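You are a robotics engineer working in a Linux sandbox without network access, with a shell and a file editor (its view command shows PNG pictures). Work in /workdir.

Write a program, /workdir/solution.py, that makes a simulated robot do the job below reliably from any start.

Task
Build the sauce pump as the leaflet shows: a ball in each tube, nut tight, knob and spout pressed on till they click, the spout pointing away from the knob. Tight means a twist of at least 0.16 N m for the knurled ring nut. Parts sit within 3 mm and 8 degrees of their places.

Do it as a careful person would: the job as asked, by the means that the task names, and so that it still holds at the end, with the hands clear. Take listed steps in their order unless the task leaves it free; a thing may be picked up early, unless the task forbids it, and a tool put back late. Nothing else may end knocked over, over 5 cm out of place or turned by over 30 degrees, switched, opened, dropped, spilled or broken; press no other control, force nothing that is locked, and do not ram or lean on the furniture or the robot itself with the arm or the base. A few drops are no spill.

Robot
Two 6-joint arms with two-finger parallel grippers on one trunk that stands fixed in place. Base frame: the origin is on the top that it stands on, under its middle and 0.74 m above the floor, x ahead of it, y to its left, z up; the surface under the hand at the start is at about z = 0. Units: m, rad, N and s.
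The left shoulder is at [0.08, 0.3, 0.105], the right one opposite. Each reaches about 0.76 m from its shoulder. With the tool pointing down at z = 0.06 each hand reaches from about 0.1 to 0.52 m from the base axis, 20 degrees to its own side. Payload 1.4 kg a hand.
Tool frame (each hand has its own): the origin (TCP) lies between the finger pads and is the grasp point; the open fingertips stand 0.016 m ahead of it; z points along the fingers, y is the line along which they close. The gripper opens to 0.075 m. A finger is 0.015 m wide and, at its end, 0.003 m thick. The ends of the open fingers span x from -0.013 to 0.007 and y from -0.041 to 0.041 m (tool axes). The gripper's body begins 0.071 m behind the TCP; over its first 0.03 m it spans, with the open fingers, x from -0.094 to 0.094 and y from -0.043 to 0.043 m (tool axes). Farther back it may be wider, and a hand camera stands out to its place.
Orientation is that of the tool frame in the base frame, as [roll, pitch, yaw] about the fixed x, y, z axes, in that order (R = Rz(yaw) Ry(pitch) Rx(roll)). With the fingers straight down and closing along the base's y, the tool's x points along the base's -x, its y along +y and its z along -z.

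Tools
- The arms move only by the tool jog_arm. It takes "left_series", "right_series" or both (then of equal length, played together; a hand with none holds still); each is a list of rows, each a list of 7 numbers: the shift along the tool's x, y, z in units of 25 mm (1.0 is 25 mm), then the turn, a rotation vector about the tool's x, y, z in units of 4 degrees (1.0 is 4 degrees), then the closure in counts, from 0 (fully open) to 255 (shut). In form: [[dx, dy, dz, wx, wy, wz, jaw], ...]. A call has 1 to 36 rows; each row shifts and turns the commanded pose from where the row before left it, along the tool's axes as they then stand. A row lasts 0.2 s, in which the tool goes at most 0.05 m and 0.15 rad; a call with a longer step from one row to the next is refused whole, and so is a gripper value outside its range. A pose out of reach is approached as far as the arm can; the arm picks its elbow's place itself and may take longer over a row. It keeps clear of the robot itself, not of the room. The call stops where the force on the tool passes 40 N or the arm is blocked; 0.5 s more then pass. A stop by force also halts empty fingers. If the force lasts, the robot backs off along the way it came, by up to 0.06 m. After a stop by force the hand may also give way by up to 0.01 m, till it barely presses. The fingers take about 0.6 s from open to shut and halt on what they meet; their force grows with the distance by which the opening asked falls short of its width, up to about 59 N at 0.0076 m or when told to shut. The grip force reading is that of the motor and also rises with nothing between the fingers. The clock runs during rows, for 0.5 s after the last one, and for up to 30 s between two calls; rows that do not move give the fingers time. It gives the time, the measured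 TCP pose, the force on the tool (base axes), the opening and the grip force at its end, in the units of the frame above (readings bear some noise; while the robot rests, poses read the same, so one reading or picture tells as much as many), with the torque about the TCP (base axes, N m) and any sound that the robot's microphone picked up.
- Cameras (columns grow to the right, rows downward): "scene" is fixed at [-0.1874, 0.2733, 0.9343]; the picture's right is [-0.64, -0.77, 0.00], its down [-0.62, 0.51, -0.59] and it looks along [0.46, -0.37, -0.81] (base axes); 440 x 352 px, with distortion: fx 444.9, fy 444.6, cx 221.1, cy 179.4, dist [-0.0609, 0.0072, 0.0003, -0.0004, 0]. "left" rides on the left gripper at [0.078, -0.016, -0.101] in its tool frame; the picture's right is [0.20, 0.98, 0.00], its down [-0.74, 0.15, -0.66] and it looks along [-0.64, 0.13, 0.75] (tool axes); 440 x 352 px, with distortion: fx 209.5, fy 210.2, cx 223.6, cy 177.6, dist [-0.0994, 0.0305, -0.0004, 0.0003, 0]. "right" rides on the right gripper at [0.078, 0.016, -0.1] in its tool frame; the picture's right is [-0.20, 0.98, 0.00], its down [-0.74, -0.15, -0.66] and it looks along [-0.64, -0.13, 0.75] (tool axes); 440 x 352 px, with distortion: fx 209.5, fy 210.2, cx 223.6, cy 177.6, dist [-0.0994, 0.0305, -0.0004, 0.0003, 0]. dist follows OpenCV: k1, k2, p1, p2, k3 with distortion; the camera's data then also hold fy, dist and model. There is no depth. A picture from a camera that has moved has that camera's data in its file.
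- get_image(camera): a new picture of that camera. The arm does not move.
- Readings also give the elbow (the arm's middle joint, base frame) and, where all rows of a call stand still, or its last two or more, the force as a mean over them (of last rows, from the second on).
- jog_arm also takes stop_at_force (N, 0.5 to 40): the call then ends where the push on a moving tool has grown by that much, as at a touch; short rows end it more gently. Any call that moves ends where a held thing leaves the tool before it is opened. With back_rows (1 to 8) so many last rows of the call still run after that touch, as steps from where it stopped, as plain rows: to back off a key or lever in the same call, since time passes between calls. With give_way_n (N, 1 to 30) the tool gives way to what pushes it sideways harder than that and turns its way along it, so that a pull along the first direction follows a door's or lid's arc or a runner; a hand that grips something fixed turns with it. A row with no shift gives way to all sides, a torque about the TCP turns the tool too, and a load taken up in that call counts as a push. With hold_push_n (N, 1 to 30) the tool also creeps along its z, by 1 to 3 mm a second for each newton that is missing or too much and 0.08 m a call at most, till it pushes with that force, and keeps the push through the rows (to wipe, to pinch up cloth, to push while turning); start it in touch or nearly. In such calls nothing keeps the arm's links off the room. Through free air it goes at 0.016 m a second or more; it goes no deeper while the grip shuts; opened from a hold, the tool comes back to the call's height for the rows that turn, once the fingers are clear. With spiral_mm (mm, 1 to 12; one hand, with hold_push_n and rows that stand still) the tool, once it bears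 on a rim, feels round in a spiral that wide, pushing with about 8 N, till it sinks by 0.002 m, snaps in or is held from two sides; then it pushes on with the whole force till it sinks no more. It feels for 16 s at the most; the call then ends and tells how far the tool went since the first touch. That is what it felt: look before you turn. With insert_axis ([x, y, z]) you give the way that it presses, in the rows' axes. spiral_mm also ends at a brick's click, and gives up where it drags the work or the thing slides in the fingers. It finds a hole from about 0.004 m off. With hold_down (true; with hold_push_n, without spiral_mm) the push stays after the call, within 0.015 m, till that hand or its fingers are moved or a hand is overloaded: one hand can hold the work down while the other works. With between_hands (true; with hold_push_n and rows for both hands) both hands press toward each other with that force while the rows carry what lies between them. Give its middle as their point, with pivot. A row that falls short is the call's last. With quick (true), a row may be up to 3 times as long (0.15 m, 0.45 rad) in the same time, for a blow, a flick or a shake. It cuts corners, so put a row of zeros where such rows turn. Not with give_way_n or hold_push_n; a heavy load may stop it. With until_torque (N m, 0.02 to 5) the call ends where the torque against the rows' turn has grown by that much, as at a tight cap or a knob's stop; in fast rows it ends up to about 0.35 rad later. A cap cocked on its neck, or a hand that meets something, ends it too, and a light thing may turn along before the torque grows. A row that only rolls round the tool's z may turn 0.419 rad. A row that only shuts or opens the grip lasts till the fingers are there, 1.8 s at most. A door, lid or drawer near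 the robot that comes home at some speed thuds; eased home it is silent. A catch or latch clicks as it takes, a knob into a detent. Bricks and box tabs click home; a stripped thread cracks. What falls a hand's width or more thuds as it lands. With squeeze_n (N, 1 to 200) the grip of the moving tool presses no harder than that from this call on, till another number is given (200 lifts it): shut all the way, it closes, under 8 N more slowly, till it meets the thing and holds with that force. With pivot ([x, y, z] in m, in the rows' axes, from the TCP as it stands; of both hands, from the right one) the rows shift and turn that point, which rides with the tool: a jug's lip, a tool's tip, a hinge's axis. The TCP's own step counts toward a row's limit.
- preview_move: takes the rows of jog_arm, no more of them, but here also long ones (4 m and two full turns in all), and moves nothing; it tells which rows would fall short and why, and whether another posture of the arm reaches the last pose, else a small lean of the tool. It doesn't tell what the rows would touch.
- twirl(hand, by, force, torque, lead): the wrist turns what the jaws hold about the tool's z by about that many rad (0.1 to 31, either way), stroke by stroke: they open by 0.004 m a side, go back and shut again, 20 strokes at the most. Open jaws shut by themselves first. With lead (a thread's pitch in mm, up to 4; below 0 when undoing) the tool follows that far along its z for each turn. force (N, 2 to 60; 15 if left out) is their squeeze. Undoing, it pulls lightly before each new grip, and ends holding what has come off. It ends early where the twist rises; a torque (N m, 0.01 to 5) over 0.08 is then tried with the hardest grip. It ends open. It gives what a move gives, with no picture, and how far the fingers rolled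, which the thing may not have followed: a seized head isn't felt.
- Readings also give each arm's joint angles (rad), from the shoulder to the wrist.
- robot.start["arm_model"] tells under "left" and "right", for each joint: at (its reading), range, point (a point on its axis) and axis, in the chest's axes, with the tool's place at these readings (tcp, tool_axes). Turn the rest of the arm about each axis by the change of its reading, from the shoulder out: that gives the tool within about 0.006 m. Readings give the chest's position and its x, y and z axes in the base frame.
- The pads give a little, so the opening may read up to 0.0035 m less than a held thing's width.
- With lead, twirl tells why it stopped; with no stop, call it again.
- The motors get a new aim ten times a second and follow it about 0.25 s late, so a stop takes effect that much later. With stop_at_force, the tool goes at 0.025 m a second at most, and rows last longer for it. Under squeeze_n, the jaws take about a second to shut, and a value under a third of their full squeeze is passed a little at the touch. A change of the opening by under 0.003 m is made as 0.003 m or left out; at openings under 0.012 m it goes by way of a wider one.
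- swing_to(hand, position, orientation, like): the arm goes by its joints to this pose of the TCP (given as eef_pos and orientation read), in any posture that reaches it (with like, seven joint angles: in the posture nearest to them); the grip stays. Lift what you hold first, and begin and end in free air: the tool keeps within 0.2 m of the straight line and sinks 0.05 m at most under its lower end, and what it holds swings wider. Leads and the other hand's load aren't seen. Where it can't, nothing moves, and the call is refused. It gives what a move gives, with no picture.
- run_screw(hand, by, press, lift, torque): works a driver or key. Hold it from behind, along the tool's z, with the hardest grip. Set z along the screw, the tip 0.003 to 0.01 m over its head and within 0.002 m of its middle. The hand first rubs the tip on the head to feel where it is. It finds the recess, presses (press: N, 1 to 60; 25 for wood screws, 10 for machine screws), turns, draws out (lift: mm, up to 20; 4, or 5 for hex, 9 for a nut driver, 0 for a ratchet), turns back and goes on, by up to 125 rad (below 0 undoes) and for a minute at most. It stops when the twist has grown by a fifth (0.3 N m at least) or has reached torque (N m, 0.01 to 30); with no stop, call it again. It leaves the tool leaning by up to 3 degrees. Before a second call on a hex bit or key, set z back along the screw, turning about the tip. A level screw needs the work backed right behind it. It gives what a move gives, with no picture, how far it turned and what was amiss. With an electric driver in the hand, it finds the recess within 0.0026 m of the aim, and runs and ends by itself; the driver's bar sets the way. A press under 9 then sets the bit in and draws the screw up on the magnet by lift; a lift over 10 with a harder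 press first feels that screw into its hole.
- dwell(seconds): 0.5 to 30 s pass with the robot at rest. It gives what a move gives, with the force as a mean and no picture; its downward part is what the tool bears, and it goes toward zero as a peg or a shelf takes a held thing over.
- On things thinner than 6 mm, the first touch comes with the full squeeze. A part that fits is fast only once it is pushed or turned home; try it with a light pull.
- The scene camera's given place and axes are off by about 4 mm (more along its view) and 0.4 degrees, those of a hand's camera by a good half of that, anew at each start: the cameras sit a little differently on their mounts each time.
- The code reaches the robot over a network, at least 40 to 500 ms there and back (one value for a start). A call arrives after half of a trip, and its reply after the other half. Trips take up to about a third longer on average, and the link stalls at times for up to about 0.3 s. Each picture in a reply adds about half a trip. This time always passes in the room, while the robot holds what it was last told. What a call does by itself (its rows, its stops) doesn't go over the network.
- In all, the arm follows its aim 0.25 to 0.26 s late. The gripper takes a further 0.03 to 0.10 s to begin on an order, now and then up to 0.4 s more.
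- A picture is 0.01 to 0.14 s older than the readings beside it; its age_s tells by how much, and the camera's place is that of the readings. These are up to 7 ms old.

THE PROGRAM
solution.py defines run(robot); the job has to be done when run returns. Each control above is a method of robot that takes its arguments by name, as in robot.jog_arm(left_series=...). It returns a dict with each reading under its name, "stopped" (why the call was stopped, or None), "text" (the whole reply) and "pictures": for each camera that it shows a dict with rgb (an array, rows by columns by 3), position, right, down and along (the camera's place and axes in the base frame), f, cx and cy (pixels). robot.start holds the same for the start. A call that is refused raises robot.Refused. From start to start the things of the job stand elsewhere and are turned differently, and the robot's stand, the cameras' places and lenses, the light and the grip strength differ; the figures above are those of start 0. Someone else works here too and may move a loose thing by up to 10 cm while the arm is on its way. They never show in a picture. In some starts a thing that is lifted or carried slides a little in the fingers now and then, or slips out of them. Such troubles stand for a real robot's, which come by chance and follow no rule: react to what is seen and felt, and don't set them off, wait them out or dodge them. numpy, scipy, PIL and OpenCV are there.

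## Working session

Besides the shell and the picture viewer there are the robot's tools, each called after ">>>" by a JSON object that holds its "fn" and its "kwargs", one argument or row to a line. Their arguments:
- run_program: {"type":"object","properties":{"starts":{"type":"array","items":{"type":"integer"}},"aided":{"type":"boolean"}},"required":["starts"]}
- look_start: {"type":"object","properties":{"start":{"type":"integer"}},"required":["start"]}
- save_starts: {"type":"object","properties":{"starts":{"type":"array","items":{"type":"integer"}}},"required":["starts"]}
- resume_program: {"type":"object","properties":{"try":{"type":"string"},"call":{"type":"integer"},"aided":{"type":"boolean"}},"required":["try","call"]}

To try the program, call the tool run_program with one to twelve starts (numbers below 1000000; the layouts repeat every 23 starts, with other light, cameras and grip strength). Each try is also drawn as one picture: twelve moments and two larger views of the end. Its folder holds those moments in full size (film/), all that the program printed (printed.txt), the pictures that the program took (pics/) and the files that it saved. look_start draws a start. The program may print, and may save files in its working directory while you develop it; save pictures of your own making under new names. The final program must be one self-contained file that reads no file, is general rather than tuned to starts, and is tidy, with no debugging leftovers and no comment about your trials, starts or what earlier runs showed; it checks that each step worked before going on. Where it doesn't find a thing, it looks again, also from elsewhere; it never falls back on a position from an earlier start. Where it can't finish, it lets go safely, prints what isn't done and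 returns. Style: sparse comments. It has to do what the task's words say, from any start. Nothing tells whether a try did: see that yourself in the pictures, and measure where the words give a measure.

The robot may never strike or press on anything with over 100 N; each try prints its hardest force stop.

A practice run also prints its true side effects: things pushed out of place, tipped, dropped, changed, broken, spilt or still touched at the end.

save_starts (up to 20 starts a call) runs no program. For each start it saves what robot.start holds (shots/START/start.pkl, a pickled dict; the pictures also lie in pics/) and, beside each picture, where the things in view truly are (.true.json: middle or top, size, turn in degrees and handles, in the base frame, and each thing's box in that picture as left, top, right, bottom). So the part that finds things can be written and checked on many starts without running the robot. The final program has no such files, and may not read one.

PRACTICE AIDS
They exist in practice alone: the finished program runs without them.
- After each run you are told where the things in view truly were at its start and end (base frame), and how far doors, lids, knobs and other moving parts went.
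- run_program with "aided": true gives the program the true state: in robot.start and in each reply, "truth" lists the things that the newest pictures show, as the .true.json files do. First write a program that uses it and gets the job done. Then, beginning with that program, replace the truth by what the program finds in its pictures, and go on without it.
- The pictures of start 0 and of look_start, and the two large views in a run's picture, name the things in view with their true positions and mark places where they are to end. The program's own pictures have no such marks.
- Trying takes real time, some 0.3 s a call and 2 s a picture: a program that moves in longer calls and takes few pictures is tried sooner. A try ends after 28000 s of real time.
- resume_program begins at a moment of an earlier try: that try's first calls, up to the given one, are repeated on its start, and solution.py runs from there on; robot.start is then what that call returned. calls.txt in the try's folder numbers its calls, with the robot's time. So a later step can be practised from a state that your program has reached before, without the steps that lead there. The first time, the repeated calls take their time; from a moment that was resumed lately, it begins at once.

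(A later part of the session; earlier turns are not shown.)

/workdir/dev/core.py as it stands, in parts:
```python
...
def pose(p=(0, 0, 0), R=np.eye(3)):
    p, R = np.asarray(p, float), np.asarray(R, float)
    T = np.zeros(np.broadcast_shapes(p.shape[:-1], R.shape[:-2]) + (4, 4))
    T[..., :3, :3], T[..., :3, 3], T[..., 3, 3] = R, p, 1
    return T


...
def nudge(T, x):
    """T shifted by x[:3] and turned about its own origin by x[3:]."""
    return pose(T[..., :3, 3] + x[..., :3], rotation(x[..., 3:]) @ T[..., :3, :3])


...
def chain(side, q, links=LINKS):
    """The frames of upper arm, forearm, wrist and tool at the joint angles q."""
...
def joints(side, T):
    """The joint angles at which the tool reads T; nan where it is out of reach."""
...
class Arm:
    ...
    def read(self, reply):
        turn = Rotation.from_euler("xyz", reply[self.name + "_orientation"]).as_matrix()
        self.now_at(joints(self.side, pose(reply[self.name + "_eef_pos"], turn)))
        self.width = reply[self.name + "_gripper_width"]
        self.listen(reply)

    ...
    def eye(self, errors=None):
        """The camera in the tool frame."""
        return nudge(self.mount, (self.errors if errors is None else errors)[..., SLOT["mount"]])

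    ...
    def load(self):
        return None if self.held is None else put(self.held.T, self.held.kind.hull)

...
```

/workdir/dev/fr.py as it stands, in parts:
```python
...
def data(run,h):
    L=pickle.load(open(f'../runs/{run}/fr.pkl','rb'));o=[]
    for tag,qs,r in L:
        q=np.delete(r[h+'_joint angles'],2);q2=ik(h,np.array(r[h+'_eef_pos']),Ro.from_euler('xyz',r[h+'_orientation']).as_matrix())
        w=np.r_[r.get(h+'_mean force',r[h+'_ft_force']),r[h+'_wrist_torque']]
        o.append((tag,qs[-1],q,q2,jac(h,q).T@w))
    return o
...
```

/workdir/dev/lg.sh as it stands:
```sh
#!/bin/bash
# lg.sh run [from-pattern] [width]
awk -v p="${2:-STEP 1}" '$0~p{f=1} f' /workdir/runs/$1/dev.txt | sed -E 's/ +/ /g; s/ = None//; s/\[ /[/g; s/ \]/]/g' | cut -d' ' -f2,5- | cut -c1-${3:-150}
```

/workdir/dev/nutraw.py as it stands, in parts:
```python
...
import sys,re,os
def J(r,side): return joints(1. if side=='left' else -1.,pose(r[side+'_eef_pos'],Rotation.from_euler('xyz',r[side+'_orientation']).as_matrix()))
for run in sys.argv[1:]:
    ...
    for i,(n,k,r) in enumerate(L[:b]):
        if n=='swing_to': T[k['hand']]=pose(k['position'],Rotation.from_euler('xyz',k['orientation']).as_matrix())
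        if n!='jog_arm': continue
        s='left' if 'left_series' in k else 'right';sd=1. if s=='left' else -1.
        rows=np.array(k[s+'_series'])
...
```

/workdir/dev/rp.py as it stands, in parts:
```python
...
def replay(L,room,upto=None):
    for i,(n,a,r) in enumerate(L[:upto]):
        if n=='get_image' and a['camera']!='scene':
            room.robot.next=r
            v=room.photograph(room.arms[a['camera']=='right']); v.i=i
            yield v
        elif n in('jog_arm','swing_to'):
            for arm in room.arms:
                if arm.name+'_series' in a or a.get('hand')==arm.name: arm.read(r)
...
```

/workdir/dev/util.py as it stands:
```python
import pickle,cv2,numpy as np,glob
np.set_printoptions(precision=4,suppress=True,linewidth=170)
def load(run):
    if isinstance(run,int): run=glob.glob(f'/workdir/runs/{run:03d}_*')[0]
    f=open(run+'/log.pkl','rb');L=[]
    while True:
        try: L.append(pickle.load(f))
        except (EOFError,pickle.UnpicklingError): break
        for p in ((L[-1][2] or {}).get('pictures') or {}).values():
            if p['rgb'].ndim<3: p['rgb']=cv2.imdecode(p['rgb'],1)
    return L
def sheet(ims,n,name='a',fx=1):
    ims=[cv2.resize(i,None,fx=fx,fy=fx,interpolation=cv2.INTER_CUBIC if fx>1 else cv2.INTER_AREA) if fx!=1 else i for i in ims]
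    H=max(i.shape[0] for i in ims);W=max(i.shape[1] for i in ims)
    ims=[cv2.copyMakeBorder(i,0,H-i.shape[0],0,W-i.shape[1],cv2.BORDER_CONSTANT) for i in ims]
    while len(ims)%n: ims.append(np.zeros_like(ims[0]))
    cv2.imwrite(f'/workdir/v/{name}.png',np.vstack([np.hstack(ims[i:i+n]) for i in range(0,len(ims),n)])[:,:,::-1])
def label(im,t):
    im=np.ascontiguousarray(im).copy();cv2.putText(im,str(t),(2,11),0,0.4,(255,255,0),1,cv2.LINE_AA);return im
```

```bash
cd /workdir && dev/py - <<'E'
from rp import *
def J(r,side): return joints(1. if side=='left' else -1.,pose(r[side+'_eef_pos'],Rotation.from_euler('xyz',r[side+'_orientation']).as_matrix()))
for run,c in (('034_start212',592),('034_start219',570)):
    L=load('/workdir/runs/'+run);T={}
    for i,(n,k,r) in enumerate(L[:c+4]):
        if n=='swing_to': T[k['hand']]=pose(k['position'],Rotation.from_euler('xyz',k['orientation']).as_matrix());(i>c-12) and print(i,'swing')
        if n!='jog_arm': continue
        s='left' if 'left_series' in k else 'right';sd=1. if s=='left' else -1.
        rows=np.array(k[s+'_series'])
        for row in rows: T[s]=T[s]@nudge(np.eye(4),row[:6]*np.repeat([.025,np.radians(4)],3))
        if r['stopped']: T[s]=chain(sd,J(r,s))[3]
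        if i>c-12: print(i,len(rows),rows[-1].round(2),'lag',((joints(sd,T[s])-J(r,s))*1000).round(),np.round(r[s+'_ft_force'],0),r[s+'_gripper_width'],r['text'][:0],[l[:60] for l in r['text'].splitlines() if 'reach' in l or 'heard' in l])
E
dev/lg.sh 034_start212 "STEP 13" 150 | head -40
```

```text
581 9 [  0.28   0.01  -0.04  -0.08   0.17   0.06 255.  ] lag [ 12. -13.  -5.  31.  19. -41.] [-3.  4. -1.] 0.029  []
583 9 [  0.28   0.01  -0.03  -0.09   0.17   0.06 255.  ] lag [ 12. -14.  -1.  21.  20. -49.] [-3. -2. -1.] 0.029  []
584 9 [  0.28   0.02  -0.03  -0.09   0.16   0.06 255.  ] lag [ 14. -11.  -4.  24.  21. -65.] [-4. -2. -2.] 0.029  []
585 9 [  0.28   0.02  -0.03  -0.09   0.16   0.06 255.  ] lag [ 13. -16.  -2.  27.  21. -79.] [-5.  3. -1.] 0.029  []
587 9 [  0.28   0.02  -0.03  -0.09   0.16   0.06 255.  ] lag [  9. -19.   1.  17.  17. -82.] [-3.  1. -2.] 0.029  []
589 7 [ -0.28  -0.01   0.02   0.1   -0.16  -0.06 255.  ] lag [ 11. -13.   8.  27.  16. -84.] [-5.  2.  2.] 0.029  []
590 10 [  0.28   0.01  -0.04  -0.09   0.16   0.06 255.  ] lag [ 11. -22.   8.  26.  17. -77.] [-3.  5. -1.] 0.029  []
591 7 [ -0.28  -0.01   0.02   0.1   -0.16  -0.06 255.  ] lag [  9. -17.  11.   6.  24. -90.] [-5.  1.  1.] 0.029  []
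592 1 [  0.   0.   0.   0.   0.   0. 119.] lag [  8. -13.   7.  16.  27. -87.] [ 0. -3. -1.] 0.0399  ['right hand out of reach, approached as far as the arm can: r']
593 13 [  0.   0.   0.   0.   0.   0. 119.] lag [  11.  -20.    5.   18.   18. -129.] [-2.  1. -4.] 0.0399  []
594 swing
595 27 [ 0.  0.  0.  0.  0.  0. 85.] lag [ -5.  14. -18.  12. -10.   5.] [-4. -1. -4.] 0.05  []
559 9 [-0.   -0.23 -0.31  0.24 -0.06 -0.06 99.96] lag [ -3.   6.  25. -26.   1.  -5.] [-5.  2.  3.] 0.0458  []
560 9 [-0.   -0.23 -0.31  0.24 -0.06 -0.06 99.96] lag [ -4.  16.  22. -29.  -0. -10.] [ 1. -1.  4.] 0.0458  []
561 9 [-0.01 -0.23 -0.31  0.24 -0.06 -0.06 99.96] lag [ -1.  19.  29. -39.   4.  -8.] [-2.  0.  5.] 0.0458  []
562 9 [-0.01 -0.23 -0.31  0.24 -0.06 -0.06 99.96] lag [ -6.   9.  27. -26.  -1. -17.] [-6.  3.  1.] 0.0458  []
564 9 [-0.01 -0.24 -0.31  0.24 -0.06 -0.06 99.96] lag [ -3.  23.  21. -29.   3. -10.] [-4.  2.  6.] 0.0456  []
565 9 [-0.01 -0.24 -0.31  0.24 -0.06 -0.06 99.96] lag [ -5.  25.  22. -24.  -5. -14.] [-6.  3.  2.] 0.0458  []
566 9 [-0.01 -0.23 -0.31  0.24 -0.06 -0.06 99.96] lag [ -5.  20.  33. -21. -14. -13.] [ 6. -3.  8.] 0.0456  []
567 9 [-0.01 -0.23 -0.31  0.24 -0.06 -0.06 99.96] lag [ -2.  22.  33. -13. -14.  -7.] [-2.  0.  4.] 0.0458  []
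569 2 [  0.   0.   0.   0.   0.   0. 255.] lag [ -1.  24.  27.  11. -22.  -1.] [ 4. -2.  6.] 0.0  []
570 1 [ 0.    0.    0.    0.    0.    0.   99.96] lag [ -0.  26.  29.  11. -28.  -0.] [ 3. -1. -0.] 0.0459  ['right hand out of reach, approached as far as the arm can: r']
571 9 [ 0.    0.    0.    0.    0.    0.   99.96] lag [ -22.   80. -173.  157.  -32.  -25.] [ 7. -2. -0.] 0.0459  []
572 swing
573 6 [ 0.    0.    0.    0.    0.    0.   99.96] lag [ -3.  15. -11.   7.   7.  12.] [-9.  3. -3.] 0.0459  []
549 ==== STEP 13 spout on
549 plan spout seat = (right T[-0.9 5. 23.4]l128y-80 . 0.050 seat 7) T[-0.9 5. 23.4]l128y-80
549 > pick right spout T[-0.9 5. 23.4]l128y-80 . 0.050
551 look right spout = True leaf+74 boar+46 spou+45/0.2mm P0
552 reach T[393.5 -601.7 42.2]l135y-179 0.002 miss [-1.3 -1.3 0.] bias [-0. -4. 4. -1. 0. -1.]
553 look right spout = True spou+44/0.5mm P0
557 reach T[408.8 -601.6 26.6]l135y-179 0.001 miss [-2.5 0.7 -0.8] bias [-10. 2. 5. 2. -6. -8.]
558 REFIT spout 0.11>0.49 [-0.3 -3.2 -2.5 -8.6 -4.5 -3.4]
558 look right spout = True boar+49 spou-11/0.2mm P0
560 !! reach the right hand meets something
560 TROUBLE the right hand meets something
561 plan spout seat = (right T[2.6 10.1 23.5]l113y-104 . 0.050 seat 10) T[2.6 10.1 23.5]l113y-104
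561 > pick right spout T[2.6 10.1 23.5]l113y-104 . 0.050
563 look right spout = True boar+48 spou+52/1.2mm P0
566 reach T[394.4 -612. 44.8]l143y172 0.002 miss [-1.2 0.1 0.2] bias [-10. -6. 1. 4. -6. -13.]
567 look right spout = True boar+56 spou+56/0.6mm P0
570 reach T[406.3 -607.2 27.4]l143y172 0.001 miss [-0.2 -0.4 1.1] bias [-7. -4. -0. 5. -3. -10.]
571 look right spout = True boar+56 spou+52/0.5mm P0
572 set_jaw 0 200 w 29.0
574 look right spout = True boar+63 spou+55/1.0mm P0 held T[-17.2 0. 16.9]l112y-96
574 plan spout seat = (right T[2.1 8.8 22.3]l112y-104 . 0.000 seat 10) T[2.1 8.8 22.3]l112y-104
574 > lower right seat 10
577 look right spout = True leaf+93 boar+60 knob+64 lid+52 body+49 plun+33 nut+59 coll+42 coll+42 spou+69/0.1mm P52 held T[-17.2 -0. 16.8]l112y-95
581 reach T[325.8 -157.4 167.2]l112y-17 0.001 miss [0.3 0.5 -0.] bias [13. -14. 0. 31. 9. -29.]
582 look right spout = True leaf+93 boar+60 knob+72 lid+70 plun+46 nut+57 coll+42 coll+42 spou+70/0.2mm P59 held T[-17.3 -0.1 16.8]l112y-95
585 reach T[325.7 -157.5 167.2]l112y-17 0.001 miss [-0.1 0.4 0.3] bias [13. -10. -1. 29. 12. -60.]
586 look right spout = True leaf+92 boar+59 knob+71 lid+68 plun+39 nut+60 coll+41 coll+41 spou+69/0.0mm P59 held T[-17.4 -0.1 16.8]l112y-95
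587 reach T[325.6 -157.6 167.2]l112y-17 0.001 miss [0.4 0.2 0.2] bias [13. -10. -1. 29. 12. -60.]
588 look right spout = True leaf+92 boar+61 knob+73 lid+68 plun+44 nut+58 coll+41 coll+41 spou+71/0.1mm P59 held T[-17.4 -0.1 16.8]l112y-95
588 > sink right seat 10 0.009 0.003
588 height right seat 10 = 0.020
589 height right seat 10 = 0.013
590 wiggle right T[325.6 -157.6 158.4]l112y-17 0.002 0 0 2
590 height right seat 10 = 0.004
590 sink right seat 10 0.009 0.003 = True
590 > sink right seat 10 0 0.006
590 height right seat 10 = 0.004
591 height right seat 10 = 0.001
591 sink right seat 10 0 0.006 = True
591 > release right 0.040
```

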